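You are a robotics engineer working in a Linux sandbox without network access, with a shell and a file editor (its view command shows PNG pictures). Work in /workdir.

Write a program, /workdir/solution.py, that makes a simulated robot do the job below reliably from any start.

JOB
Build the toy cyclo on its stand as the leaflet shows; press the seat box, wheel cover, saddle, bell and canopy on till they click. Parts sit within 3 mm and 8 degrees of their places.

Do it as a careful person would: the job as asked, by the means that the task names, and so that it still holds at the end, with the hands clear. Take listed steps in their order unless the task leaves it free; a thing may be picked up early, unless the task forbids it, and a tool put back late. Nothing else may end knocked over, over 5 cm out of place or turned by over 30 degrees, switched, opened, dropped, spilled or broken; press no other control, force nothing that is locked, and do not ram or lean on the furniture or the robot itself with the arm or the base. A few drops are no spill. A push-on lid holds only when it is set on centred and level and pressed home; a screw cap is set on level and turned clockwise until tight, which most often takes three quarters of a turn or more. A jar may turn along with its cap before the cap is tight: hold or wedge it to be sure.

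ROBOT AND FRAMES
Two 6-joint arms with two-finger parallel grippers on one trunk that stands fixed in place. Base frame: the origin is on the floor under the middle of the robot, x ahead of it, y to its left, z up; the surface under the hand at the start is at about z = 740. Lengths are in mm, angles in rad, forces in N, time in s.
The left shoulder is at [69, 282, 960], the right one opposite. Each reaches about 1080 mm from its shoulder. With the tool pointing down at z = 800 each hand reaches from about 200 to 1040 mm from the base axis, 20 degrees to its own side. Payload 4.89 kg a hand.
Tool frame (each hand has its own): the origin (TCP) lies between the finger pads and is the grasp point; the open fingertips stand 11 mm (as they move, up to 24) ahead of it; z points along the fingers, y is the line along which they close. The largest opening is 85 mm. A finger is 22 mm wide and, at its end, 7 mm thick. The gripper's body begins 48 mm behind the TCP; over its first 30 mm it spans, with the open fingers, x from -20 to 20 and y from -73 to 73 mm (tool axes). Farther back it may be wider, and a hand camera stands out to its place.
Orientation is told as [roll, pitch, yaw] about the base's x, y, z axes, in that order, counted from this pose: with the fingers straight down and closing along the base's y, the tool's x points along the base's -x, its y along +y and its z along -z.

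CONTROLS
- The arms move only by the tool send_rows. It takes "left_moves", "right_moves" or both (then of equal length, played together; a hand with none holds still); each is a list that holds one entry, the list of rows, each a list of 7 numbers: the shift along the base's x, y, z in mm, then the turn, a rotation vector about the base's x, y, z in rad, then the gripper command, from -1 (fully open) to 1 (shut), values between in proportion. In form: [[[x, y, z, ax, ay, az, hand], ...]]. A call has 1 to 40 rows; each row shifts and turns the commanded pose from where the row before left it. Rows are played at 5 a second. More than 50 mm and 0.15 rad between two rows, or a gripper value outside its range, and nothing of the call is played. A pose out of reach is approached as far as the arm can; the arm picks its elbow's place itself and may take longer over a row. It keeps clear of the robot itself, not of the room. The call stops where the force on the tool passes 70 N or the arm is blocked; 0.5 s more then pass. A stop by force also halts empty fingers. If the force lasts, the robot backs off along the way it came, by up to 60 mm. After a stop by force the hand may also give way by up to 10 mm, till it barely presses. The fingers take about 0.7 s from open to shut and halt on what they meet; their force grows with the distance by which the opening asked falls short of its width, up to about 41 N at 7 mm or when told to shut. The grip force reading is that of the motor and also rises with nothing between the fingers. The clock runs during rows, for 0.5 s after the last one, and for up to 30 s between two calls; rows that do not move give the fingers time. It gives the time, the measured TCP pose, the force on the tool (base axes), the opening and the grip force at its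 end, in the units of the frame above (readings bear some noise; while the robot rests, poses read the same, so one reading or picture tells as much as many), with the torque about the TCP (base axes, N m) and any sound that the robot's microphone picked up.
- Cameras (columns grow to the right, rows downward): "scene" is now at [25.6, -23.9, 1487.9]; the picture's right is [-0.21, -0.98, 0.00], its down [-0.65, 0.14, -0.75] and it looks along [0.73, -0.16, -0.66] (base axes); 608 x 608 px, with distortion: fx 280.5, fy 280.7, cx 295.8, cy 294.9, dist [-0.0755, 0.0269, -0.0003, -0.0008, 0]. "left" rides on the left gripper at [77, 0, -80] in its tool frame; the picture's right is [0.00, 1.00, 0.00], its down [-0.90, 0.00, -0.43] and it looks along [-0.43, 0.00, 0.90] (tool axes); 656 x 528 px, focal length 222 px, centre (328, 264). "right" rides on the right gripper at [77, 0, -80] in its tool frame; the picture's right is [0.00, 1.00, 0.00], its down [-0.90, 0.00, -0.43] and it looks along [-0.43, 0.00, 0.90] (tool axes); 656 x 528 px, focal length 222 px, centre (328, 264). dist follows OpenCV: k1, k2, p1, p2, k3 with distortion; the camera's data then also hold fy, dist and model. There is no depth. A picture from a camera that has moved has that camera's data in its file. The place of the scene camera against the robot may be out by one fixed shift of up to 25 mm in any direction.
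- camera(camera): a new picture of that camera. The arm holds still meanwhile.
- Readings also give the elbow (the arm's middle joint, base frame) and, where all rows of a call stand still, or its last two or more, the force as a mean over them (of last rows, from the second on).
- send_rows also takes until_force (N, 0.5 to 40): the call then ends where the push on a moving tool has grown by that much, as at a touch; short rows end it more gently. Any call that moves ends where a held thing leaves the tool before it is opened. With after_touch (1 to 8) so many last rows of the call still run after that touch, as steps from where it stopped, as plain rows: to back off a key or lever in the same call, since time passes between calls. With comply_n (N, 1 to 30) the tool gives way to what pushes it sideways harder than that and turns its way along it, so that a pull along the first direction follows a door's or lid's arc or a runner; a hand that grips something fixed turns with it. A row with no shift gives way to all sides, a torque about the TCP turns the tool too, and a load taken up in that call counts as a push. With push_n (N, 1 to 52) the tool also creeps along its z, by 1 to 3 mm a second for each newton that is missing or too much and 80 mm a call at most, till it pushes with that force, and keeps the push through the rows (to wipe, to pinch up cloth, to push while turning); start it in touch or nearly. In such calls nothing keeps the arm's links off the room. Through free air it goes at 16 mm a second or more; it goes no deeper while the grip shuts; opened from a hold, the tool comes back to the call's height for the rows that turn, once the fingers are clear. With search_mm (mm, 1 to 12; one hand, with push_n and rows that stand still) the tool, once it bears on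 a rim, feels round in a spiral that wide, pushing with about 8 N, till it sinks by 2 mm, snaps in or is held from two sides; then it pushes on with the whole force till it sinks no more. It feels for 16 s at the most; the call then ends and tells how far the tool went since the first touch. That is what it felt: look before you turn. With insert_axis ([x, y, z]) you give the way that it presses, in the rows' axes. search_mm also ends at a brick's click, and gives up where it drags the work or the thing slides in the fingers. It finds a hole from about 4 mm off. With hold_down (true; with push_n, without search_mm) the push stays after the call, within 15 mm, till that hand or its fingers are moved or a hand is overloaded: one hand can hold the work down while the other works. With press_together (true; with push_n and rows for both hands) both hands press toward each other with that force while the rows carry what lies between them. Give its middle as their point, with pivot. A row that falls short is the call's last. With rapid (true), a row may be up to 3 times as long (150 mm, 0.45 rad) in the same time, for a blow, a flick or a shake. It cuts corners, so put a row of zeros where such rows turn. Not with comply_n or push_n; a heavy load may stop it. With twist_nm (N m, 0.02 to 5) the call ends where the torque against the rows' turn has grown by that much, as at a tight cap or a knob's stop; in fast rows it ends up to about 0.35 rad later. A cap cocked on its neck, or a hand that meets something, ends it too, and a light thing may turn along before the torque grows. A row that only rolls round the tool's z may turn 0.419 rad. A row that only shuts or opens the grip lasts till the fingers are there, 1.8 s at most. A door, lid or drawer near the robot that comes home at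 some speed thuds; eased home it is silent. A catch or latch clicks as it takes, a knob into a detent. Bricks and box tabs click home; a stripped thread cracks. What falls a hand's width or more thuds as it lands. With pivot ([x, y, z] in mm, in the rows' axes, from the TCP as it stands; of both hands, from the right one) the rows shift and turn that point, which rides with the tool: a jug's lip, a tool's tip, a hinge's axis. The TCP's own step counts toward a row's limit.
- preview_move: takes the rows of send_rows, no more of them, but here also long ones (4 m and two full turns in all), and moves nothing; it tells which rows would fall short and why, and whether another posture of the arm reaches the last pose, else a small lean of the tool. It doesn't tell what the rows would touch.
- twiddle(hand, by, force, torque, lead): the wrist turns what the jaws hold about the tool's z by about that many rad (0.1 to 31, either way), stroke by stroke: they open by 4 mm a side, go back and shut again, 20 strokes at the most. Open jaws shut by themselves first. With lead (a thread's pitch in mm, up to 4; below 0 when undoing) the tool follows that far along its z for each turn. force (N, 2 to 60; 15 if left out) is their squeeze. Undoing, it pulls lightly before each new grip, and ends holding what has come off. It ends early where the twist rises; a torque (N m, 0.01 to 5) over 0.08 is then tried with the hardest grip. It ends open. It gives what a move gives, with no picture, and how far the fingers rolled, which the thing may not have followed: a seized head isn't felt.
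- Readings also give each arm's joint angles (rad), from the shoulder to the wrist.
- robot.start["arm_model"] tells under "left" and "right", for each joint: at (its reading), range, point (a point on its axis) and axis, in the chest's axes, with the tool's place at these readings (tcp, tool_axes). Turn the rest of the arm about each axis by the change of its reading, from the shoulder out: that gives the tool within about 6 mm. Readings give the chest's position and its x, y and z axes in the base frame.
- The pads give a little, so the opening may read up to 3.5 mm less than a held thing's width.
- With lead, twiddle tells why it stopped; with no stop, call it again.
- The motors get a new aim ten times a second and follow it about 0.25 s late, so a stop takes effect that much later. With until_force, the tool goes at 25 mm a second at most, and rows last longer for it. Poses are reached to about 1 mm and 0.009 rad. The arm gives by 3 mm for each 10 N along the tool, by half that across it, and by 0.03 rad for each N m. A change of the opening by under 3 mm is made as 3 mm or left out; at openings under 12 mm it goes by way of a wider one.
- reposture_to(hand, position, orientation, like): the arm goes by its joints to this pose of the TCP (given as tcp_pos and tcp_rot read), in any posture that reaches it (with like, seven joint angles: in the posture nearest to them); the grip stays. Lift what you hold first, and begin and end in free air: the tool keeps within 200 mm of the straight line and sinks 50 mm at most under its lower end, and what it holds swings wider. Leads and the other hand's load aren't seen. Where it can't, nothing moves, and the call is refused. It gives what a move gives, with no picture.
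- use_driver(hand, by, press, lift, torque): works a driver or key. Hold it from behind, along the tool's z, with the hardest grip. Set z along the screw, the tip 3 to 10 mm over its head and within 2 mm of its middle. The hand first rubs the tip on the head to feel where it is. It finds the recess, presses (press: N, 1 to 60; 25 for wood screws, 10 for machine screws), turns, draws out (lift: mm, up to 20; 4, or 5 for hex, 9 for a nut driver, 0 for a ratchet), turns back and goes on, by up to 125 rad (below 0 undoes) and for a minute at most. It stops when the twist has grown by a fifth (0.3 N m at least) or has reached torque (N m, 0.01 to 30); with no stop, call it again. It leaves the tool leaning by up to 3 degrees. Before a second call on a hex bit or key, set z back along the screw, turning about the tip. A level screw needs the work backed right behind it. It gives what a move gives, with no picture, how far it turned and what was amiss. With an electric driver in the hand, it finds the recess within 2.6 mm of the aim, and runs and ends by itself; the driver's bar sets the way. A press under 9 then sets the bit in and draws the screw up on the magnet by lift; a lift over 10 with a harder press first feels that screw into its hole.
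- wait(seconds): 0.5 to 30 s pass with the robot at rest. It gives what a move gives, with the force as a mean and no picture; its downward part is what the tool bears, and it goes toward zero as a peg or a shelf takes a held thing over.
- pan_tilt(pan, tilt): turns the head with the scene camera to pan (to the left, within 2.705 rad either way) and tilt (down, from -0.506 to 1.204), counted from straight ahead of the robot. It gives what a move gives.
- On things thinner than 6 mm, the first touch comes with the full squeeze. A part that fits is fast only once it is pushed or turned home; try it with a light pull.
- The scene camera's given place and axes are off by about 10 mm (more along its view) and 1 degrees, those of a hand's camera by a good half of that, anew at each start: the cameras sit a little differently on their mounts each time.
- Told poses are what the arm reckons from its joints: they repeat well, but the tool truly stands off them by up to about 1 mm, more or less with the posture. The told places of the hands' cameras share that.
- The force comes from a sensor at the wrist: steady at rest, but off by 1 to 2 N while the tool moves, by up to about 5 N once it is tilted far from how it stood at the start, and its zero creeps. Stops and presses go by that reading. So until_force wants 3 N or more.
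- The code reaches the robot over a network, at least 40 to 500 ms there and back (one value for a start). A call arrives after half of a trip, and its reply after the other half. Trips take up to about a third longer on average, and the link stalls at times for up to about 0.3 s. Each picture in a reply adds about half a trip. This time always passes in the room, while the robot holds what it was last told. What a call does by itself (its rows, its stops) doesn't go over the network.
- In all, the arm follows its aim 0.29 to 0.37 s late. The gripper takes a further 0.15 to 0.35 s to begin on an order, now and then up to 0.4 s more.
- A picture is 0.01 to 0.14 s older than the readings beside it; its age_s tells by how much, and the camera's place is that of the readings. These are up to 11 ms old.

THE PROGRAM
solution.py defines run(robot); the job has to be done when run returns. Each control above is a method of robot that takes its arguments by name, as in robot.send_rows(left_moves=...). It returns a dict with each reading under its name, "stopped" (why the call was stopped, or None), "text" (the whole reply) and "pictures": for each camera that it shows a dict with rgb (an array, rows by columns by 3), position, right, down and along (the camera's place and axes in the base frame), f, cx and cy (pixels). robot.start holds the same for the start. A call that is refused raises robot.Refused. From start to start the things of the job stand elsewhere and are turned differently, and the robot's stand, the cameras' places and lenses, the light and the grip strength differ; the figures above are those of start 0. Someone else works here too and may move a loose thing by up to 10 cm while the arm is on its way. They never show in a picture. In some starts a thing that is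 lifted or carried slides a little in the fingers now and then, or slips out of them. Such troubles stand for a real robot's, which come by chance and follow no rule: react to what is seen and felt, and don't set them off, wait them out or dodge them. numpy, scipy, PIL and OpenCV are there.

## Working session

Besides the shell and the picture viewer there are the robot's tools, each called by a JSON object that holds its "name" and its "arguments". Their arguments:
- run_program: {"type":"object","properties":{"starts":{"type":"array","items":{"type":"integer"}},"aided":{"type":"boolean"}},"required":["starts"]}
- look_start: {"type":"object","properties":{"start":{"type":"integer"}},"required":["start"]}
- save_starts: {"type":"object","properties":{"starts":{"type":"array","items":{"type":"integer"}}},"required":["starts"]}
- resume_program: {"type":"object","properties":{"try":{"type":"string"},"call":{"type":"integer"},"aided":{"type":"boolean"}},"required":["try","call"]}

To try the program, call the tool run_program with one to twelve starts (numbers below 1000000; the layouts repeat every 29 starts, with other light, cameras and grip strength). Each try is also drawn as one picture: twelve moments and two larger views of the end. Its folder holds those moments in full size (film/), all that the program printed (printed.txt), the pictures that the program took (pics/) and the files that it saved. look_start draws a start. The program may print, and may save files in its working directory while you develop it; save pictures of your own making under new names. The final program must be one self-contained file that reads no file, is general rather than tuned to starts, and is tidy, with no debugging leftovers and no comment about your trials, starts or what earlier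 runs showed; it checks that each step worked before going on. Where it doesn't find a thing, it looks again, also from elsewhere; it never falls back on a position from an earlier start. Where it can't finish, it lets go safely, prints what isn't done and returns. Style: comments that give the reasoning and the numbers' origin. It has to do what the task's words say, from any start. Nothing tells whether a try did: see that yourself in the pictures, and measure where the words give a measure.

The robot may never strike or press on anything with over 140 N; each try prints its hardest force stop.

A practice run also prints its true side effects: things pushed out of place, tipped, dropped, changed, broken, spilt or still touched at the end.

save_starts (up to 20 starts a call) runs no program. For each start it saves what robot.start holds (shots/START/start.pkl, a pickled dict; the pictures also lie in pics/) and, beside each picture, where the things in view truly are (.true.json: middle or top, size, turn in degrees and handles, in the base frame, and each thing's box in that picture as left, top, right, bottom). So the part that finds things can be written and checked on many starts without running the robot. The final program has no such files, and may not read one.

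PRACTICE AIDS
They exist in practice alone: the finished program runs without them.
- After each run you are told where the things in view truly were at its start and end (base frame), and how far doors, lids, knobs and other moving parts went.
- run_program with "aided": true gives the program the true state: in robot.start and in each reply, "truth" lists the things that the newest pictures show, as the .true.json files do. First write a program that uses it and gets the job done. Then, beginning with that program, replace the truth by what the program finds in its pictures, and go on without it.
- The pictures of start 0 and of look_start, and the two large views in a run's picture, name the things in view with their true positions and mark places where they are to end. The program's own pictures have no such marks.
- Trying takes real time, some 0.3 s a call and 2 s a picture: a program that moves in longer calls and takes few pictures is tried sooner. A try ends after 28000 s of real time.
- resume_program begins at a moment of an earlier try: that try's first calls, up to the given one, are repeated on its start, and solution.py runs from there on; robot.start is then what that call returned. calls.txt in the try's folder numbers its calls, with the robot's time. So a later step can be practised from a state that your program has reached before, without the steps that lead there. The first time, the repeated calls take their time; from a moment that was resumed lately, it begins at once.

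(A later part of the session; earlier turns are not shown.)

```bash
cd /workdir && cat src/h_job.py
```

```text
# ----------------------------------------------------------------------------
# The job
# ----------------------------------------------------------------------------

SURVEY_Z = TABLE_Z + 320  # the fingertips pass 40 mm above the leaflet
# x, y and forward pitch of the survey's pictures; each sees about 480 mm along x and 1000 along y.
SURVEY = {"left": [(520, 100, 0), (760, 100, 0.2), (760, 380, 0.2), (520, 380, 0)],
          "right": [(520, -170, 0), (760, -170, 0.2), (760, -480, 0.2), (520, -480, 0)]}
SURVEY_OFFSETS = ((0, 0), (-60, -50), (40, 50))  # what one survey misses, the next sees from elsewhere
# Plainly coloured things first: what is known can't be mistaken for the next thing.
SEARCH_ORDER = ("leaflet", "loaded rack", "frame", "wheel cover", "seat pad", "canopy", "handlebar",
                "backrest", "seat box", "saddle", "footrest", "bell")
MOUNT_SHIFT, MOUNT_TURN = (4, 4, 8), 0.012  # how far a hand camera may sit from its told place
REGRASP_COST = 1.5  # as bad as a tilt of 35 degrees
ENTRY = PEG_HEIGHT + 3  # a part this far above its place is just clear of the pegs
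CLICK_TRAVEL = 0.8  # a push fit rests about this far above its place till it clicks
PUSHES = (8, 12, 16, 22, 30, 40, 52)  # N; push fits take 5 to 45
HOLD_POINT = (-22, 0, 27.8)  # on the seat box, in front of its square peg
BACKREST_TOE = np.array([22.1, 0, 44])  # the foot's front edge, over which the canopy's weight tips it
ATTEMPTS = 16  # steps for one part; one that has fallen on its back takes four


class Load:
    """The part in a hand."""

    def __init__(self, name, hop, T):
        self.name, self.hop, self.arm = name, hop, hop.arm
        # The pads centre the part and turn it square to them; it keeps only its place in their plane.
        off = inv(self.arm.tool) @ T @ hop.grasp.tool
        self.settled = pose(off[:3, 3] * (1, 0, 1), rot(rotvec(off) * Y)) @ inv(hop.grasp.tool)
        self.grip = self.settled  # its pose in the tool's axes: as last measured, and as it lay before that

    @property
    def pose(self):
        return self.arm.tool @ self.grip

    def move(self, T, **options):
        return self.arm.move(T @ inv(self.grip), **options)


class Job:
    def __init__(self, robot):
        self.arms = [Arm(robot, "left"), Arm(robot, "right")]
        self.poses = {}  # of all that is known
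        self.table = None  # the sides of an area that surely is table
        self.load = None
        self.placed = []  # the parts that sit in their places
        self.clicked = set()
        self.sagging = None  # the canopy's pose while it hangs forward
        self.lost = {}  # parts that have strayed: where each was last, and whether it has fallen
        self.reachable = {}  # the poses at which loose parts were last checked for being hemmed in
        self.handicap = dict.fromkeys(PLACES, 0.0)  # extra costs of the grasps that have failed

    def other(self, arm):
        return self.arms[arm is self.arms[0]]

    def without(self, name):
        return {other: T for other, T in self.poses.items() if other != name}

    def room(self, without=None):
        return Room(self.without(without))

    def place(self, name):
        return self.poses["stand"] @ pose(CYCLO_ON_STAND + PLACES[name])

    def in_rack(self, name):
        return name in IN_RACK and offset(name, self.poses[name], self.poses["rack"] @ IN_RACK[name])[0] < 8

    def freedom(self, name, shift):
        """How a thing may differ from its pose; one in the rack can slide and turn on its axle."""
        T = self.poses[name]
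        if name in self.placed:
            return Freedom([name], 1.5, 0.03, pose(apply(T, SHAPES[name].middle)))
        if self.in_rack(name):
            return Freedom([name], (0.7, 2, 0.7), (0.01, 0.05, 0.02), T)
        return loose_freedom(name, T, shift)

    # ---- Moving ------------------------------------------------------------

    def travel(self, arm, goal):
        load = self.load if self.load and self.load.arm is arm else None
        way = self.room(load and load.name).way(arm, goal, self.other(arm), load and (SHAPES[load.name], load.grip))
        if way is None:
            raise Trouble(f"no free way for the {arm.side} arm")
        if load:  # at half speed, so that a part that slips out doesn't fly or roll far
            way = [T for A, B in itertools.pairwise([arm.tool] + way) for T in (between(A, B, 0.5), B)]
        arm.follow(way)

    def park(self, arm):
        home = pose((400, arm.outside * 490, SURVEY_Z), TOOL_DOWN)
        if gap(arm.tool, home)[0] > 20:
            self.travel(arm, home)

    def look_at(self, arm, point, distance, yaw):
        """A picture of a point, from straight above if the arm reaches there, else from nearer the shoulder."""
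        outward = unit((point - arm.base) * (1, 1, 0))
        room = self.room()
        for pitch, more in itertools.product((0, 0.25, 0.5, 0.75), (0, 60)):
            axes = rot(pitch * np.cross(outward, Z)) @ rot(yaw * Z) @ TOOL_DOWN
            T = pose(point - (distance + more) * axes[:, 2], axes)
            if arm.joints(T) is not None and room.way(arm, T, self.other(arm)):
                self.travel(arm, T)
                return [arm.look()]
        return []

    def look_round(self, point, distance, yaws):
        """Pictures of a point from several sides, by the nearer hand."""
        arm = min(self.arms, key=lambda a: norm(a.base - point))
        self.park(self.other(arm))
        arm.set_opening(FULL_OPENING)
        return [view for yaw in yaws for view in self.look_at(arm, point, distance, yaw)]

    # ---- Looking -----------------------------------------------------------

    def survey(self, by):
        """Pictures of the whole table, taken above all that can stand on it."""
        views = []
        for arm in self.arms[::-1]:
            arm.move(pose((460, arm.outside * 490, SURVEY_Z), TOOL_DOWN))
        for arm in self.arms:
            for x, y, pitch in SURVEY[arm.side]:
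                arm.move(pose((x + by[0], y + by[1], SURVEY_Z), rot(-pitch * Y) @ TOOL_DOWN))
                views.append(arm.look())
        return views

    def canvases(self, views):
        return [Canvas(view, self.poses) for view in views]

    def calibrate(self, views, names, reaches):
        """Fits the cameras' mounts together with the named things."""
        for view in views:
            view.mount = next(arm.mount for arm in self.arms if arm.side == view.side)
        mounts = [Freedom([view for view in views if view.side == arm.side], MOUNT_SHIFT, MOUNT_TURN) for arm in self.arms]
        self.poses.update(fit(views, {name: self.poses[name] for name in names},
                              mounts + [self.freedom(name, 8) for name in names], reaches)[0])
        for arm, mount in zip(self.arms, mounts):
            arm.mount = arm.mount @ mount.motion

    def recognise(self, canvases, name, fallen=False):
        """Searches pictures for a thing, first in the ways in which it is likely to lie; tells whether it was found."""
        rests, expected = resting_poses(name), []
        if name not in PLACES:
            trials = [(rests[:1], False)]
        elif fallen:  # it may even have fallen into place
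            trials = [(rests, True)]
            expected = [self.place(name)] + ([self.poses["rack"] @ IN_RACK[name]] if name in IN_RACK else [])
        else:  # only the saddle is laid out on its side
            trials = [(rests[:1], False), (rests, False)][name == "saddle":]
        for sides, tumbled in trials:
            seen = find(canvases, name, self.without(name), sides, tumbled, expected)
            if seen and seen.plausible:
                if name == "loaded rack":
                    self.poses.update({"rack": seen.pose} | {part: seen.pose @ T for part, T in IN_RACK.items()})
                else:
                    self.poses[name] = seen.pose
                return True
        return False

    def take_stock(self):
        """Finds everything, and measures how the hand cameras truly sit."""
        missing = list(SEARCH_ORDER)
        for by in SURVEY_OFFSETS:
            views = self.survey(by)
            if "stand" not in self.poses:
                # The stand is large enough to be found before the cameras are calibrated.
                seen = find(self.canvases(views), "stand", {}, resting_poses("stand")[:1])
                if not seen:
                    continue
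                self.poses["stand"] = seen.pose
                self.calibrate(views, ["stand"], (14, 9, 5, 3))
            canvases = self.canvases(views)
            if not self.recognise(canvases, "stand"):
                del self.poses["stand"]
                continue
            missing = [name for name in missing if not self.recognise(canvases, name)]
            if not missing:
                break
        if not {"stand", "leaflet", "rack"} <= set(self.poses):
            raise Trouble("the stand, the rack or the leaflet isn't to be seen")
        self.table = ConvexHull(self.room().points[:, :2]).equations
        # Only pictures with the hand turned tell a shifted camera from a shifted table.
        middle = apply(self.poses["stand"], SHAPES["stand"].middle)
        for arm in self.arms[::-1]:
            self.park(self.other(arm))
            for yaw in (1.5, -1.5):
                views += self.look_at(arm, middle, 130, yaw)
        self.calibrate(views, [name for name in self.poses if name != "leaflet"], (10, 6, 3, 2))

    def lose(self, name, fallen):
        self.lost[name] = apply(self.poses.pop(name), SHAPES[name].middle), fallen
        if name in self.placed:
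            self.placed.remove(name)

    def take_roll(self, canvases, names, fallen):
        """Counts as lost those of the named parts that show neither their borders nor their paints; gives them."""
        views = [canvas.view for canvas in canvases]
        support = fit(views, self.poses, [self.freedom(name, 2.5) for name in names], (6, 4, 2))[1] if names else {}
        doubted = [name for name in names if support[name].share < 0.33 and support[name].borders > 30]
        gone = [name for name in doubted
                if sighting(canvases, name, self.without(name), self.poses[name], self.freedom(name, 2.5)).paint_share < 0.25]
        for name in gone:
            self.lose(name, fallen)
        return gone

    def near(self, point, reach):
        return [name for name in PLACES if name in self.poses and norm(self.poses[name][:3, 3] - point) < reach]

    def seek(self, name):
        """Looks for a part that isn't where it was: round that place, then all over the table."""
        last, fallen = self.lost.get(name, (None, False))
        if last is not None:
            spot = np.r_[last[:2], TABLE_Z + 20]
            canvases = self.canvases(self.look_round(spot, 190, (1.4, 0, -1.4)))
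            if canvases and self.recognise(canvases, name, fallen):
                del self.lost[name]
                if fallen:  # it may have knocked others over
                    self.take_roll(canvases, [other for other in self.near(spot, 200) if other != name], True)
                return
        for by in SURVEY_OFFSETS:
            for arm in self.arms:
                self.park(arm)
                arm.set_opening(FULL_OPENING)
            if self.recognise(self.canvases(self.survey(by)), name, fallen or by != (0, 0)):
                self.lost.pop(name, None)
                return
        raise Trouble(f"the {name} isn't to be seen")

    def review(self, view, name):
        """Checks in a close picture that a part and its neighbours lie as planned; someone may have moved one."""
        canvases, planned, known = self.canvases([view]), self.poses[name], self.without(name)
        if self.in_rack(name):
            seen = sighting(canvases, name, known, planned, self.freedom(name, 2.5))
        elif stands(name, planned):
            seen = find(canvases, name, known, resting_poses(name)[:1], False, [planned])
        else:
            seen = find(canvases, name, known, resting_poses(name), True, [planned])
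        if seen.paint_share + seen.support.share < 0.6:
            self.lose(name, not stands(name, planned))
            raise Trouble(f"the {name} isn't where it was")
        self.poses[name] = most_alike(name, seen.pose, planned)
        neighbours = [other for other in self.near(view.camera[:3, 3], 330) if other != name and other not in self.placed]
        if gone := self.take_roll(canvases, neighbours, False):
            raise Trouble(f"not where it was: {', '.join(gone)}")
        distance, angle = offset(name, seen.pose, planned)
        if distance > 3 or angle > 0.1:
            raise Trouble(f"the {name} lies otherwise than planned")

    def sight(self, view, name, T, freedom, reaches):
        """Fits a part together with the cyclo so far. Gives its pose, how its base seems shifted, and its support.

        That shift holds the arm's own error of up to 1 mm, which so drops out, and the parts' play on their pegs.
        """
        base, built = SITS_ON[name], [other for other in self.placed if other != name]
        here = pose(self.place(name)[:3, 3])
        freedoms = [freedom, Freedom(["stand"] + built, 1.0, 0.002, here),
                    Freedom(built, (0.5, 0.5, 0), (0, 0, 0.004), here)]
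        if base in ("handlebar", "backrest"):
            freedoms.append(Freedom([base], (0.5, 0.5, 0), (0, 0, 0.02), here))
        poses, support = fit([view], {**self.poses, name: T}, freedoms, reaches)
        return poses[name], poses[base] @ inv(self.poses[base]), support[name]

    def measure_grip(self):
        """Measures how the part lies in the fingers, where it may have slid; gives its base's seeming shift."""
        load, view = self.load, self.load.arm.look()
        tool = load.arm.tool

        def supposing(sunk, turn, spread):
            T = turned(shifted(tool @ load.settled, -sunk * way_out(tool)), turn * tool[:3, 1], tool[:3, 3])
            sliding = Freedom([load.name], (spread, 0.5, spread), (0.01, 0.02 * spread, 0.01), tool)
            return self.sight(view, load.name, T, sliding, (8, 5, 3, 2) if spread > 1 else (5, 3, 2))

        T, shift, support = still = supposing(0, 0, 0.7)
        if support.share < 0.8:
            guesses = [(0, 0), (5, 0)] + ([(10, 0), (0, 0.17), (0, -0.17)] if support.share < 0.5 else [])
            slid = max((supposing(*guess, 3) for guess in guesses), key=lambda fitted: fitted[2].evidence)
            T, shift, support = slid if slid[2].evidence > support.evidence + 3 + 0.05 * support.borders else still
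        load.grip = inv(tool) @ T
        if T is not still[0]:
            load.settled = load.grip
        return shift

    def check_seat(self, view, name):
        """Makes sure that a part that was let go sits in its place."""
        place = self.poses[name]
        toe = apply(self.poses["stand"], CYCLO_ON_STAND + BACKREST_TOE)
        guesses = [turned(place, -sag * DEG * place[:3, 1], toe) for sag in ((0, 3, 6) if name == "canopy" else (0,))]
< truncated lines 289-307 >
...  grid = grid[(grid @ self.table[:, :2].T + self.table[:, 2]).max(1) < -SHAPES[name].radius / 2]
        free = np.minimum(cKDTree(room.points[:, :2]).query(grid)[0] - SHAPES[name].radius, 70)
        score = free - 0.05 * norm(grid - self.poses[name][:2, 3]) - 0.05 * norm(grid - (550, 0))
        spots = []
        for k in np.argsort(-score):
            if free[k] > 12 and len(spots) < 3 and all(norm(grid[k] - spot) > 150 for spot in spots):
                spots.append(grid[k])
        return spots

    def hemmed_in(self):
        """A loose part that will be much harder to reach once the parts before it are on the cyclo, or None."""
        later = dict(self.poses)
        for name in PLACES:
            T = later.pop(name, None)
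            if T is not None and name not in self.placed and name not in IN_RACK and self.reachable.get(name) is not T:
                self.reachable[name] = T
                then = Room(later).best_hop(self.arms, name, T, [T], False, 0)
                if not then or then.cost > 4:
                    if self.room(without=name).best_hop(self.arms, name, T, [T], False, 0, then.cost - 3 if then else np.inf):
                        return name
            later[name] = self.place(name)
        return None

    def plan(self, name, aside):
        """The next carry of a part: straight to its place if a good grasp serves both ends, unless it is to go aside."""
        room, start = self.room(without=name), self.poses[name]
        goals = [self.place(name) @ same for same in SAME_AFTER[name]]
        spots, rests = self.free_spots(name, room), resting_poses(name)

        def best_hop(start, ends, worst=np.inf):
            return room.best_hop(self.arms, name, start, ends, ends is goals, self.handicap[name], worst)

        def on_spots(rest):
            return [pose((*spot, 0), rot(k * np.pi / 4 * Z)) @ rest for spot in spots for k in range(8)]

        def by_way_of_standing(start, worst=np.inf):
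            """A carry that stands the part upright, from where it can be put on; wheels go into their rack."""
            if name in IN_RACK:
                ends = [self.poses["rack"] @ IN_RACK[name] @ same @ pose(axes=rot(k * np.pi / 6 * Y))
                        for same in SAME_AFTER[name] for k in range(12)]
            else:
                ends = on_spots(rests[0])
            while ends and (hop := best_hop(start, ends, worst - 1.2)):
                if best_hop(hop.end.part, goals, worst - hop.cost):
                    return hop
                ends = [end for end in ends if end is not hop.end.part]
            return None

        if name in ROUND and not stands(name, start) and not self.in_rack(name):
            # How it is spun doesn't matter, so it counts as being as near to upright as can be.
            axis = ROUND[name]
            start = self.poses[name] = most_alike(name, start, pose(axes=swing_onto(axis, start[:3, :3] @ axis)))
        direct = None if aside else best_hop(start, goals)
        if direct and self.in_rack(name):
            return direct
        if hop := by_way_of_standing(start, direct.cost - REGRASP_COST if direct else np.inf) or direct:
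            return hop
        # Hemmed in or upside down: first into the open, on the side that it lies on if that will do.
        for rest in sorted(rests, key=lambda rest: -rest[2, :3] @ start[2, :3]):
            for end in on_spots(rest):
                if (hop := best_hop(start, [end])) and by_way_of_standing(end):
                    return hop
        self.lose(name, True)  # perhaps it was seen wrongly
        raise Trouble(f"no grasp reaches the {name}")

    # ---- Handling ----------------------------------------------------------

    def approach(self, hop):
        """Brings the open hand over a part; gives a picture of it."""
        arm, tool = hop.arm, hop.start.part @ hop.grasp.tool
        self.park(self.other(arm))
        if hop.start.opening < arm.opening - 3:
            arm.set_opening(hop.start.opening)
        self.travel(arm, shifted(tool, LOOK_BACK * way_out(tool)))
        arm.set_opening(hop.start.opening)
        return arm.look()

    def grasp(self, name, hop, T):
        """Goes down round the part at T, has a last look from there, and shuts the fingers."""
        arm, tool = hop.arm, T @ hop.grasp.tool
        arm.move(shifted(tool, 50 * way_out(tool)))
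        try:
            if arm.move(tool, step=5, until_force=5):
                raise Trouble(f"the fingers met something on their way to the {name}")
            if name not in self.placed:
                fitted, support = fit([arm.look()], self.poses, [self.freedom(name, 1.5)], (5, 3, 2))
                if support[name].share > 0.33:
                    T = most_alike(name, fitted[name], T)
                if gap(arm.tool, T @ hop.grasp.tool)[0] > 0.8:
                    arm.move(T @ hop.grasp.tool)
            arm.set_opening(0)
            if not -3.5 < arm.opening - hop.grasp.width < 2:
                raise Trouble(f"the fingers closed to {arm.opening:.0f} mm, not {hop.grasp.width:.0f}, on the {name}")
        except Trouble:
            self.back_out(arm, hop.start.opening)
            raise
        self.load = Load(name, hop, T)

    def back_out(self, arm, opening):
        arm.set_opening(opening)
        arm.move(shifted(arm.tool, LOOK_BACK * way_out(arm.tool)), step=15)

    def let_go(self, opening, T):
        load, self.load = self.load, None
        self.poses[load.name] = T
        self.back_out(load.arm, opening)

    def carry_over(self, goal):
        """Lifts the held part clear and carries it over a goal; gives its height there."""
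        load, room = self.load, self.room(without=self.load.name)
        load.move(shifted(load.pose, room.rise(load.name, load.pose) * Z), step=12)
        height = room.rise(load.name, goal)
        self.travel(load.arm, shifted(goal, height * Z) @ inv(load.grip))
        return height

    def set_down(self, stop):
        self.carry_over(stop.part)
        self.measure_grip()
        self.load.move(shifted(stop.part, 10 * Z), step=8, until_force=5)
        self.load.move(shifted(stop.part, -1.5 * Z), step=1, until_force=3)
        self.let_go(stop.opening, stop.part)

    def line_up(self, place, height):
        """Brings the held part just over its pegs; gives its place as this arm sees it."""
        for _ in range(4):
            seen = self.measure_grip() @ place
            distance, angle = gap(self.load.pose, shifted(seen, height * Z))
            self.load.move(shifted(seen, height * Z))
            if height != ENTRY:
                height = ENTRY
                self.load.move(shifted(seen, height * Z), step=6, until_force=5)
            elif distance < 1.5 and angle < 1.5 * DEG:
                break
        return seen

    def put_on(self, stop):
        """Lowers the held part onto its pegs; if it lands on top of them, tries a millimetre aside."""
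        load, name, arm = self.load, self.load.name, self.load.arm
        height = self.carry_over(stop.part)
        for aside in ((0, 0), (0, 0), (1, 0), (-1, 0), (0, 1), (0, -1)):
            seen = self.line_up(stop.part, height)
            arm.clicked = False
            for force in (4, 6):  # the first touch may be a peg's chamfer
                load.move(shifted(seen, (*aside, CLICK_TRAVEL * (name in CLICKING))), step=1.5, until_force=force)
                if (load.pose - seen)[2, 3] < 3:
                    break
            else:
                height = ENTRY
                load.move(shifted(seen, height * Z), step=6)
                continue
            break
        else:
            raise Trouble(f"the {name} doesn't go onto its pegs")
        if name == "canopy":  # let go, it would tip forward; the grip bears 30 N along the pads
            self.push(arm, 30)
            self.lean_back(seen, 1.2 * DEG)
        self.placed.append(name)
        if arm.clicked:
            self.clicked.add(name)
        self.let_go(stop.opening, stop.part)
        self.check_seat(arm.look(), name)

    def lean_back(self, seen, angle):
        """Leans the held canopy back till the backrest's foot bears against its pegs.

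        The canopy's weight tips the backrest forward as far as the play on the pegs allows,
        which puts the canopy 6 mm out. With that play taken up, it stays upright.
        """
        self.load.arm.send(np.zeros((4, 6)), push_n=2)
        T = turned(seen, angle * seen[:3, 1], apply(seen, CLICKING["canopy"]) - 10 * Z)
        self.load.move(shifted(T, -0.5 * seen[:3, 0] + (self.load.pose - seen)[2, 3] * Z))

    def right_canopy(self):
        place = self.poses["canopy"]
        hop = self.room(without="canopy").best_hop(self.arms, "canopy", place, [place], True, 0)
        if not hop:
            raise Trouble("no grasp reaches the canopy")
        self.check_seat(self.approach(hop), "canopy")
        if self.sagging is not None:
            self.grasp("canopy", hop, self.sagging)
            try:
                seen = self.measure_grip() @ place
                self.load.move(seen, step=2)
                self.lean_back(seen, 1.8 * DEG)
            finally:
                self.let_go(hop.end.opening, place)
            self.check_seat(hop.arm.look(), "canopy")

    def push(self, arm, most):
        """Raises the push step by step till the click."""
        for force in PUSHES:
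            if force <= most and not arm.clicked:
                arm.send(np.zeros((4, 6)), push_n=force)

    def touch(self, arm, name, point):
        """Sets the shut fingertips on a point of a part, their narrow side along the cyclo."""
        axes = [self.poses["stand"][:3, :3] @ rot(yaw * Z) @ TOOL_DOWN for yaw in (np.pi / 2, -np.pi / 2)]
        tool = pose(apply(self.place(name), point) + fingertip(0) * Z, min(axes, key=lambda a: a[0, 0]))
        arm.set_opening(0)
        self.travel(arm, shifted(tool, 25 * Z))
        arm.move(shifted(tool, 12 * Z))
        if not arm.move(shifted(tool, -4 * Z), step=1.5, until_force=3) or (arm.tool - tool)[2, 3] > 6:
            raise Trouble(f"the {name} isn't felt at its height")

    def press_home(self, name):
        """Presses a part with the fingertips till it clicks."""
        arm = min(self.arms, key=lambda a: norm((a.tool - self.place(name))[:3, 3]))
        pressing = []
        try:
            if name == "wheel cover":
                # It lies 56 mm behind the stand's rear post, so a push on it would lever the frame's front up.
                holder = min(self.arms, key=lambda a: a.outside * self.poses["stand"][1, 0])
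                arm = self.other(holder)
                pressing.append(holder)
                self.touch(holder, "seat box", HOLD_POINT)
                holder.send(np.zeros((5, 6)), push_n=25, hold_down=True)
            else:
                self.park(self.other(arm))
            arm.clicked = False
            pressing.append(arm)
            self.touch(arm, name, CLICKING[name])
            self.push(arm, max(PUSHES))
        finally:
            for one in reversed(pressing):
                one.move(shifted(one.tool, 60 * Z), step=12)
        if arm.clicked:
            self.clicked.add(name)
        if not arm.clicked or name == "canopy":
            arm.set_opening(FULL_OPENING)
            self.check_seat(arm.look(), name)
        if not arm.clicked:
            raise Trouble(f"the {name} doesn't click")

    def carry(self, name, aside=False):
        """One carry of a part toward its place."""
        hop = self.plan(name, aside)
        self.review(self.approach(hop), name)
        try:
            self.grasp(name, hop, self.poses[name])
            self.put_on(hop.end) if hop.final else self.set_down(hop.end)
        except Trouble:
            tools = np.array([grasp.tool[:3, :3] for grasp in grasps(name)])
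            self.handicap[name] += 0.7 * ((tools * hop.grasp.tool[:3, :3]).sum((1, 2)) > 2.8)  # within 25 degrees
            raise

    def empty_hand(self):
        """After a trouble: a part that is still held goes back to where it came from."""
        load, arm = self.load, self.load.arm
        arm.send(np.zeros((3, 6)))
        if arm.opening > load.hop.grasp.width - 4:
            self.set_down(load.hop.start)
        else:
            self.poses[load.name], self.load = load.pose, None
            self.lose(load.name, True)
            arm.move(shifted(arm.tool, LOOK_BACK * way_out(arm.tool)), step=15)

    # ---- The whole ---------------------------------------------------------

    def undone(self):
        return [name for name in PLACES if name not in self.placed or name in set(CLICKING) - self.clicked
                or name == "canopy" and self.sagging is not None]

    def advance(self, name):
        """The next step for a part."""
        if self.load:
            self.empty_hand()
        elif self.lost or name not in self.poses:
            self.seek(next(iter(self.lost), name))
        elif name not in self.placed:
            distance, angle = offset(name, self.poses[name], self.place(name))
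            if distance < 2.5 and angle < 4 * DEG:
                self.poses[name] = self.place(name)
                self.placed.append(name)
            elif early := self.hemmed_in():
                self.carry(early, aside=True)
            else:
                self.carry(name)
        elif name not in self.clicked:
            self.press_home(name)
        else:
            self.right_canopy()

    def inspect(self):
        """A last look at the whole cyclo from both sides."""
        views = self.look_round(apply(self.place("frame"), (70, 0, 60)), 150, (0, 3))
        if views:
            self.check_seat(views[0], "canopy")
            self.take_roll(self.canvases(views), [name for name in PLACES if name != "canopy"], True)

    def build(self):
        self.take_stock()
        steps = dict.fromkeys(PLACES, 0)
        while undone := self.undone():
            name = undone[0]
            steps[name] += 1
            if steps[name] > ATTEMPTS:
                raise Trouble(f"gave up on the {name}")
            try:
                self.advance(name)
                if not self.undone():
                    self.inspect()
            except Trouble as trouble:
                print(f"{name}: {trouble}")

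    def withdraw(self):
        """Sets down what is still held and takes both hands clear."""
        for step in [self.empty_hand] * bool(self.load) + [functools.partial(self.park, arm) for arm in self.arms]:
            try:
                step()
            except Trouble as trouble:
                print(trouble)


def run(robot):
    job = Job(robot)
    try:
        job.build()
    except Trouble as trouble:
        print(trouble)
    if job.table is not None:
        job.withdraw()
    print(f"Not done: {', '.join(job.undone())}." if job.undone() else "The cyclo is built.")
```

```bash
cd /workdir && sed -n 283,312p src/h_job.py; cat src/f_arm.py src/g_plan.py
```

```text
    def check_seat(self, view, name):
        """Makes sure that a part that was let go sits in its place."""
        place = self.poses[name]
        toe = apply(self.poses["stand"], CYCLO_ON_STAND + BACKREST_TOE)
        guesses = [turned(place, -sag * DEG * place[:3, 1], toe) for sag in ((0, 3, 6) if name == "canopy" else (0,))]
        resting = [Freedom([name], 2, 0.04, pose(apply(T, SHAPES[name].middle))) for T in guesses]
        T, shift, support = max((self.sight(view, name, *guess, (6, 4, 2)) for guess in zip(guesses, resting)),
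                                key=lambda fitted: fitted[2].evidence)
        distance, angle = offset(name, T, shift @ place)
        if name == "canopy" and support.share > 0.5 and distance < 14:
            self.sagging = T if distance > 2.2 else None
        elif distance > 4 or angle > 7 * DEG:
            self.lose(name, True)
        else:
            self.take_roll(self.canvases([view]), [name], True)
        if name not in self.placed:
            raise Trouble(f"the {name} doesn't sit in its place")

    # ---- Planning ----------------------------------------------------------

    def free_spots(self, name, room):
        """Three places for setting a part down: roomy, near, and apart from each other."""
        grid = np.mgrid[380:800:25, -400:400:25].reshape(2, -1).T
        grid = grid[(grid @ self.table[:, :2].T + self.table[:, 2]).max(1) < -SHAPES[name].radius / 2]
        free = np.minimum(cKDTree(room.points[:, :2]).query(grid)[0] - SHAPES[name].radius, 70)
        score = free - 0.05 * norm(grid - self.poses[name][:2, 3]) - 0.05 * norm(grid - (550, 0))
        spots = []
        for k in np.argsort(-score):
            if free[k] > 12 and len(spots) < 3 and all(norm(grid[k] - spot) > 150 for spot in spots):


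# ----------------------------------------------------------------------------
# Arms
# ----------------------------------------------------------------------------

CAMERA_IN_TOOL = np.array([77.0, 0.0, -80.0])
FULL_OPENING = 85.0
LINK_RADIUS = 62.0


def fingertip(opening):
    """How far the tips stand ahead of the TCP: 11 to 24 mm, swung on links of 57 mm."""
    return 11 + 0.935 * (np.sqrt(57.15 ** 2 - (opening / 2 - 4.9) ** 2) - 43.05)


@functools.cache
def hand_solids(opening, with_body=True):
    """The gripper in the tool's axes; its own camera sees only the fingers and the palm."""
    half, tip, share = opening / 2, fingertip(opening), opening / FULL_OPENING
    knuckle_y, knuckle_z = 55 + 8 * share, -67 - 21 * share
    links = np.array([(half + 0.5, tip - 38), (half + 13, tip - 37), (half + 30, tip - 44), (half + 33, tip - 50),
                      (knuckle_y + 7, knuckle_z), (knuckle_y, knuckle_z - 8), (30, -97), (6, -80)])
    links = links[ConvexHull(links).vertices]
    solids = [prism([(21, -48), (40, -80), (38, -100), (-38, -100), (-40, -80), (-21, -48)], 0, -22, 22, "hand")]
    for side in (1, -1):
        solids += [box(-11, 11, side * half, side * (half + 7), tip - 38, tip, "hand"),
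                   box(-8, 8, side * (half + 7), side * (half + 12.5), tip - 40, tip - 6, "hand"),
                   prism(links * (side, 1), 0, -19.5, 19.5, "hand")]
    if with_body:  # wrist, camera and the connector opposite it
        solids += [rod(2, 0, 0, 41, -210, -92, "hand", sides=10), box(38, 101, -16, 16, -126, -78, "hand"),
                   box(-63, -30, -18, 18, -122, -80, "hand")]
    return solids


def line(A, B, step=40.0):
    """Poses on the straight way from A to B, one for each row; a row may turn by 0.15 rad."""
    distance, angle = gap(A, B)
    count = int(max(distance / step, angle / 0.13)) + 1
    return [between(A, B, k / count) for k in range(1, count + 1)]


@functools.cache
def hand_in_view(opening):
    """What the hand hides from its camera, with a millimetre to spare."""
    solids = []
    for s in hand_solids(opening, False):
        grown = s.corners + np.sign(s.corners - s.middle) * (1.0, 0.5, 1.0)
        solids.append(Solid(*np.split(grown, 2), "hand"))
    return Shape(solids, step=10)


class Trouble(Exception):
    """A step didn't work."""


class Arm:
    """One arm: its readings, its kinematics and plain moves."""

    def __init__(self, robot, side):
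        self.robot, self.side = robot, side
        model = robot.start["arm_model"][side]
        point, axis = np.array(model["point"]), np.array(model["axis"])
        flat = np.eye(3) - np.outer(axis[1], axis[1])
        wrist = point[5] + axis[5] * ((point[6] - point[5]) @ axis[5])
        self.base = point[0] + robot.start["chest position"]
        self.outside = np.sign(self.base[1])
        self.sense = np.sign(axis[0][2])  # the left arm mirrors the right
        self.upper, self.fore = norm((point[3] - point[1]) @ flat), norm((point[4] - point[3]) @ flat)
        self.link, self.offset = norm((wrist - point[4]) @ flat), (wrist - point[0]) @ axis[1]
        self.tool_length = norm(model["tcp"] - wrist)
        # Stay clear of the joints' stops, and of a stretched elbow or wrist, where the arm is unsteady.
        self.limits = np.delete(model["range"], 2, 0) + (0.08, -0.08)
        self.limits[2, 0], self.limits[4] = 0.35, (0.5, np.pi - 0.5)
        self.mount = np.eye(4)
        self.grip = -1.0
        self.clicked = False
        self.read(robot.start)

    def read(self, reply):
        turn = Rotation.from_euler("xyz", reply[f"{self.side}_tcp_rot"]).as_matrix()
        self.tool = pose(reply[f"{self.side}_tcp_pos"], turn @ TOOL_DOWN)
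        self.opening = reply[f"{self.side}_grip_width"]
        self.force = np.array(reply[f"{self.side}_contact_force"])
        self.clicked |= any(word in str(reply.get("heard")) for word in ("snap", "click"))
        return reply

    def joints(self, T, slack=0.0):
        """The joint angles (elbow up) for a pose of the tool; None if out of reach."""
        ahead = T[:3, 2]
        wrist = T[:3, 3] - self.tool_length * ahead - self.base
        span = np.hypot(wrist[0], wrist[1])
        if span < abs(self.offset) + 60:
            return None
        pan = np.arctan2(wrist[1], wrist[0]) - np.arcsin(self.offset / span)
        outward, sideways = rot(pan * Z).T[:2]
        link = unit(np.cross(ahead, sideways))
        r, z = (wrist - self.link * link) @ np.c_[outward, Z]
        cosine = (r * r + z * z - self.upper ** 2 - self.fore ** 2) / (2 * self.upper * self.fore)
        if abs(cosine) >= 1:
            return None
        elbow = np.arccos(cosine)
        shoulder = np.arctan2(r, z) - np.arctan2(self.fore * np.sin(elbow), self.upper + self.fore * cosine)
        roll = np.arctan2(link @ T[:3, 1], -link @ T[:3, 0])
        q = np.array([self.sense * pan, shoulder, elbow, shoulder + elbow + np.arctan2(link[2], link @ outward),
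                      np.arccos(np.clip(self.sense * ahead @ sideways, -1, 1)), self.sense * roll])
        return q if (q > self.limits[:, 0] - slack).all() and (q < self.limits[:, 1] + slack).all() else None

    def posture(self, q):
        """The tool's pose at joint angles q, and the corners of the arm's line from shoulder to wrist."""
        pan = rot(self.sense * q[0] * Z)
        bent = pan @ rot((q[1] + q[2] - q[3]) * Y)
        aside = self.offset * pan[:, 1]
        links = [aside, self.upper * pan @ rot(q[1] * Y) @ Z, -aside, self.fore * pan @ rot((q[1] + q[2]) * Y) @ Z,
                 aside, self.link * bent[:, 0]]
        corners = self.base + np.cumsum(links, axis=0)
        axes = bent @ rot(self.sense * (np.pi / 2 - q[4]) * X) @ TOOL_DOWN @ rot(self.sense * q[5] * Z)
        return pose(corners[-1] + self.tool_length * axes[:, 2], axes), corners

    def spine(self, T):
        """Points along the arm as far as the hand's root; the links lie within LINK_RADIUS of them."""
        q = self.joints(T, slack=0.4)
        if q is None:
            return None
        corners = np.vstack([self.posture(q)[1], apply(T, -170 * Z)])
        return np.vstack([np.linspace(a, b, int(norm(b - a) / 45) + 2) for a, b in itertools.pairwise(corners)])

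    def swing(self, A, B):
        """Poses from A to B with all joints turning evenly, which keeps them within their ranges."""
        a, b = self.joints(A, slack=0.4), self.joints(B, slack=0.4)
        coarse = [self.posture(q)[0] for q in np.linspace(a, b, 9)]
        count = int(8 * max(max(np.divide(gap(*pair), (42, 0.13))) for pair in itertools.pairwise(coarse))) + 1
        return [self.posture(q)[0] for q in np.linspace(a, b, count + 1)[1:]]

    def send(self, rows, **options):
        """Plays rows; tells whether they ended at the touch that was asked for."""
        rows = [[*map(float, row), self.grip] for row in rows]
        try:
            stopped = self.read(self.robot.send_rows(**{f"{self.side}_moves": [rows]}, **options))["stopped"]
        except self.robot.Refused as refusal:
            raise Trouble(str(refusal)) from refusal
        if stopped and ("until_force" not in options or "left the tool" in stopped):
            raise Trouble(stopped)
        return bool(stopped)

    def follow(self, poses, **options):
        rows = [np.r_[B[:3, 3] - A[:3, 3], rotvec(B[:3, :3] @ A[:3, :3].T)]
                for A, B in itertools.pairwise([self.tool] + poses)]
        return any(self.send(rows[first:first + 40], **options) for first in range(0, len(rows), 40))

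    def move(self, T, step=40.0, **options):
        return self.follow(line(self.tool, T, step), **options)

    def set_opening(self, opening):
        self.grip = float(np.clip(1 - 2 * opening / FULL_OPENING, -1, 1))
        self.send(np.zeros((2, 6)))

    def look(self):
        view = View(self.robot.camera(camera=self.side)["pictures"][self.side], self.side)
        view.mount, view.hand = self.mount, [(hand_in_view(round(self.opening)), self.tool)]
        return view


# ----------------------------------------------------------------------------
# Planning grasps and ways
# ----------------------------------------------------------------------------

def across_disc(y, diameter, bites):
    """Pinches on a disc's rim, for when it has fallen on its side."""
    return [((0, y, 0), rot(k * 30 * DEG * Y) @ X, diameter, bites, 2) for k in range(6)]


# Per part, the pairs of faces that the pads can take: a point between them, the closing axis,
# the width, how far the fingertips may reach past that point (best first), and a cost.
PINCHES = {
    "frame": [((55, 0, 8), Y, 21.8, (4, 0), 0), ((20, 0, 8), Y, 53.8, (4, 0), 1)],
    "single wheel": [((0, 0, 0), Y, 9.3, (-16, -23, -28), 0)] + across_disc(0, 79.8, (4, 1)),
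    "pedal crank": [((0, 0, 0), Y, 36, (-5.5, -7.5), 0)] + across_disc(15, 27.8, (3,)) + across_disc(-15, 27.8, (3,)),
    "front wheel pair": [pinch for y in (50, -50)
                         for pinch in [((0, y, 0), Y, 9.3, (-16, -23, -28), 0)] + across_disc(y, 79.8, (4,))],
    "seat box": [((0, 0, 14), Y, 53.6, (4, -2), 0), ((0, 0, 14), X, 67.6, (4, -2), 0.2)],
    "wheel cover": [((0, 0, 22), Y, 46.8, (8, 0), 0)],
    "footrest": [((0, 0, 8), Y, 53.6, (4, 0), 0), ((0, 0, 8), X, 31.8, (4,), 2)],
    "saddle": [((-2.2, 0, 62), X, 43.2, (9, 4, 1), 0), ((0, 0, 7), X, 37.8, (4, 1), 0.3),
               ((0, 0, 7), Y, 19.8, (4, 1), 0.3)],
    "seat pad": [((0, 0, 8.5), Y, 49.6, (4.5, 0), 0), ((0, 0, 8.5), X, 49.6, (4.5, 0), 0)],
    "handlebar": [((0, 0, 74), X, 19.8, (12, 4), 0), ((0, 0, 45), X, 19.8, (8,), 1), ((0, 0, 45), Y, 19.8, (8,), 1)],
    "bell": [((0, 0, 7), rot(k * 30 * DEG * Z) @ Y, 17.9, (4.5, 2, 0), 0) for k in range(6)],
    "backrest": [((0, 0, 65), Y, 53.8, (12, 4), 0), ((0, 0, 73), X, 13.8, (6,), 0.5), ((0, 0, 40), Y, 53.8, (4,), 1)],
    "canopy": [((30, 0, 9.5), Y, 53.8, (6, 2), 0), ((0, 0, 9.5), Y, 53.8, (6, 2), 2)],
}
STEEPEST_TILT = 62 * DEG  # beyond this the wrist meets the table
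STEEPEST_LEAN = 25 * DEG  # of the closing axis out of the level
FINAL_TILT_WEIGHT = 3  # seen aslant, a held part's lean is unsure by degrees, and then it binds on its pegs
TALLEST = 90.0  # of the loose parts
LOOK_BACK = 70.0  # from this far a part lies in the middle of the hand's picture
PLAY = (10, 7, 5, 3.5, 2.5)  # by how much each open finger may stand off the part, best first


class Grasp(NamedTuple):
    tool: np.ndarray  # in the part's axes
    width: float
    cost: float


class Stop(NamedTuple):
    """An arm with a grasp at one pose of the part."""
    part: np.ndarray
    opening: float
    cost: float


class Hop(NamedTuple):
    """One carry of a part: to its place (final), or to the table for another grasp."""
    arm: Arm
    grasp: Grasp
    start: Stop
    end: Stop
    final: bool
    cost: float


@functools.cache
def grasps(name):
    """Each pinch from all round; set off sideways, a tilted pad gets deeper with its corner."""
    found = []
    for point, axis, width, bites, cost in PINCHES[name]:
        for angle, (rank, bite), aside in itertools.product(np.arange(48) * 7.5 * DEG, enumerate(bites), (0, 6, -6)):
            ahead = rot(angle * axis) @ (-Z if abs(axis[2]) < 0.01 else Y)
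            for y in (axis, -axis):
                axes = np.c_[np.cross(y, ahead), y, ahead]
                tool = pose(point + axes @ (aside, 0, bite - fingertip(width)), axes)
                found.append(Grasp(tool, width, cost + 0.4 * rank + 0.1 * abs(aside)))
    return found


def way_out(tool):
    """The most upward direction in which open fingers slide off what lies between them."""
    return unit(Z - tool[2, 1] * tool[:3, 1])


def tilt_cost(tools):
    """A tool that points straight down is best; endless if it tilts too far."""
    tilt = np.arccos(np.clip(-tools[..., 2, 2], -1, 1))
    usable = (tilt < STEEPEST_TILT) & (np.abs(tools[..., 2, 1]) < np.sin(STEEPEST_LEAN))
    return np.where(usable, (tilt / (35 * DEG)) ** 2 + tilt / (60 * DEG), np.inf)


class Room:
    """What the arms have to keep clear of: the table, the things on it, and the wall behind."""

    def __init__(self, poses):
        self.points = np.vstack([apply(T, SHAPES[name].points) for name, T in poses.items()])
        self.tree, self.stops = cKDTree(self.points), {}
        self.wall = apply(poses["leaflet"], SHAPES["leaflet"].corners)[:, 0].max() + 30  # it stands before the wall

    def clearance(self, solids, T):
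        """From the things and the wall, and from the table."""
        corners = apply(T, np.vstack([s.corners for s in solids]))
        near = self.points[((self.points > corners.min(0) - 30) & (self.points < corners.max(0) + 30)).all(1)]
        return min(clearance(solids, T, near), self.wall - corners[:, 0].max()), corners[:, 2].min() - TABLE_Z

    def has_room_for(self, arm, T):
        spine = arm.spine(T)
        return (spine is not None and self.tree.query(spine, distance_upper_bound=100)[0].min() > LINK_RADIUS + 8
                and spine[:, 2].min() > TABLE_Z + LINK_RADIUS + 8 and spine[:, 0].max() < self.wall - LINK_RADIUS)

    def rise(self, name, part):
        """How far above this pose a part is a good 10 mm clear of everything."""
        return next((up for up in range(16, 120, 3)
                     if min(self.clearance(SHAPES[name].solids, shifted(part, up * Z))) > 11), 120)

    def stop(self, arm, name, grasp, part):
        """The opening and the cost with which an arm can take or leave a part there; None if it can't."""
        tool = part @ grasp.tool
        out = way_out(tool)
        across = max(-arm.outside * tool[1, 3], 0)  # into the other arm's half, where that one waits
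        if across > 330 or any(arm.joints(shifted(tool, up * out)) is None for up in (0, LOOK_BACK)):
            return None
        shut, own, options = hand_solids(round(grasp.width)), apply(part, SHAPES[name].points), []
        if min(apply(tool, s.corners)[:, 2].min() for s in shut) < TABLE_Z + 1.8 or clearance(shut, tool, own) < -0.6:
            return None
        things = self.clearance(shut, tool)[0]
        if things < 1.2 or not self.has_room_for(arm, tool):
            return None
        for play in PLAY:
            opening = min(grasp.width + 2 * play, FULL_OPENING)
            hand, free = hand_solids(round(opening)), min(things + 2, play + 1)
            for up in (0, 12, 25, 45, 70, 110):
                T = shifted(tool, up * out)
                free = min(free, self.clearance(hand, T)[0], clearance(hand, T, own, play) + 1)
                if free < 1.2:
                    break
            else:
                options.append((free, opening))
                if free >= min(things + 2, play):
                    break
        if not options:
            return None
        free, opening = max(options)
        return Stop(part, opening, 5 / free + across / 400)

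    def best_hop(self, arms, name, start, ends, final, handicap, worst=np.inf):
        """The cheapest carry from start to one of the ends, trying the least tilted grasps first."""
        options = grasps(name)
        tools = np.array([grasp.tool for grasp in options])
        costs = (tilt_cost(start @ tools) + [grasp.cost for grasp in options] + handicap
                 + (FINAL_TILT_WEIGHT if final else 1) * np.array([tilt_cost(end @ tools) for end in ends]))
        best = None
        for e, g in zip(*np.unravel_index(costs.argsort(None), costs.shape)):
            if costs[e, g] + 0.9 >= worst:  # each stop adds at least 0.45 for its clearance
                break
            for arm in arms:
                stops = []
                for part in (start, ends[e]):
                    # A part's turned likenesses share their stops.
                    key = arm.side, options[g].width, (np.round(np.r_[part @ tools[g], part[2:]], 3) + 0).tobytes()
                    if key not in self.stops and all(stops):
                        self.stops[key] = self.stop(arm, name, options[g], part)
                    stops.append(self.stops.get(key) and self.stops[key]._replace(part=part))
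                if all(stops) and (cost := costs[e, g] + stops[0].cost + stops[1].cost) < worst:
                    best, worst = Hop(arm, options[g], *stops, final, cost), cost
        return best

    def way(self, arm, goal, other, load=None):
        """Poses up, across and down to a goal, as low as is safe; None if there is no way.

        load is a held shape with its pose in the tool's axes.
        """
        hand, start = hand_solids(round(arm.opening)), arm.tool
        beside = cKDTree(np.vstack([other.spine(other.tool), apply(other.tool, [CAMERA_IN_TOOL, -60 * Z, 0 * Z])]))

        def clear(T, margin):
            free = self.clearance(hand, T) + (self.clearance(load[0].solids, T @ load[1]) if load else ())
            if min(free) < margin or not self.has_room_for(arm, T):
                return False
            outer = np.vstack([arm.spine(T), apply(T, [CAMERA_IN_TOOL, -60 * Z, 0 * Z])])
            return beside.query(outer)[0].min() > 2 * LINK_RADIUS + 10

        def raised(T, height):
            """Above T, drawn in toward the shoulder if the arm is too short for that."""
            inward = unit((arm.base - T[:3, 3]) * (1, 1, 0))
            above = [shifted(T, (height - T[2, 3]) * Z + pull * inward) for pull in range(0, 161, 20)]
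            return next((U for U in above if arm.joints(U, slack=0.03) is not None), None)

        # The empty hand passes above all that someone may have moved; a load stays low, lest it fall far.
        lowest = max(start[2, 3], goal[2, 3], 0 if load else TABLE_Z + TALLEST + 40)
        wedged = not clear(start, 0.5)  # then straight up is the way out in any case
        for height in np.arange(lowest, TABLE_Z + 420, 20):
            a, b = raised(start, height), raised(goal, height)
            if a is None or b is None:
                continue
            across, up, down = arm.swing(a, b), line(start, a, 30), line(b, goal, 30)
            if all(clear(T, 22) for T in [a] + across) and all(clear(T, 0.5) for T in ([] if wedged else up) + down):
                return up + across + down
        return None
```

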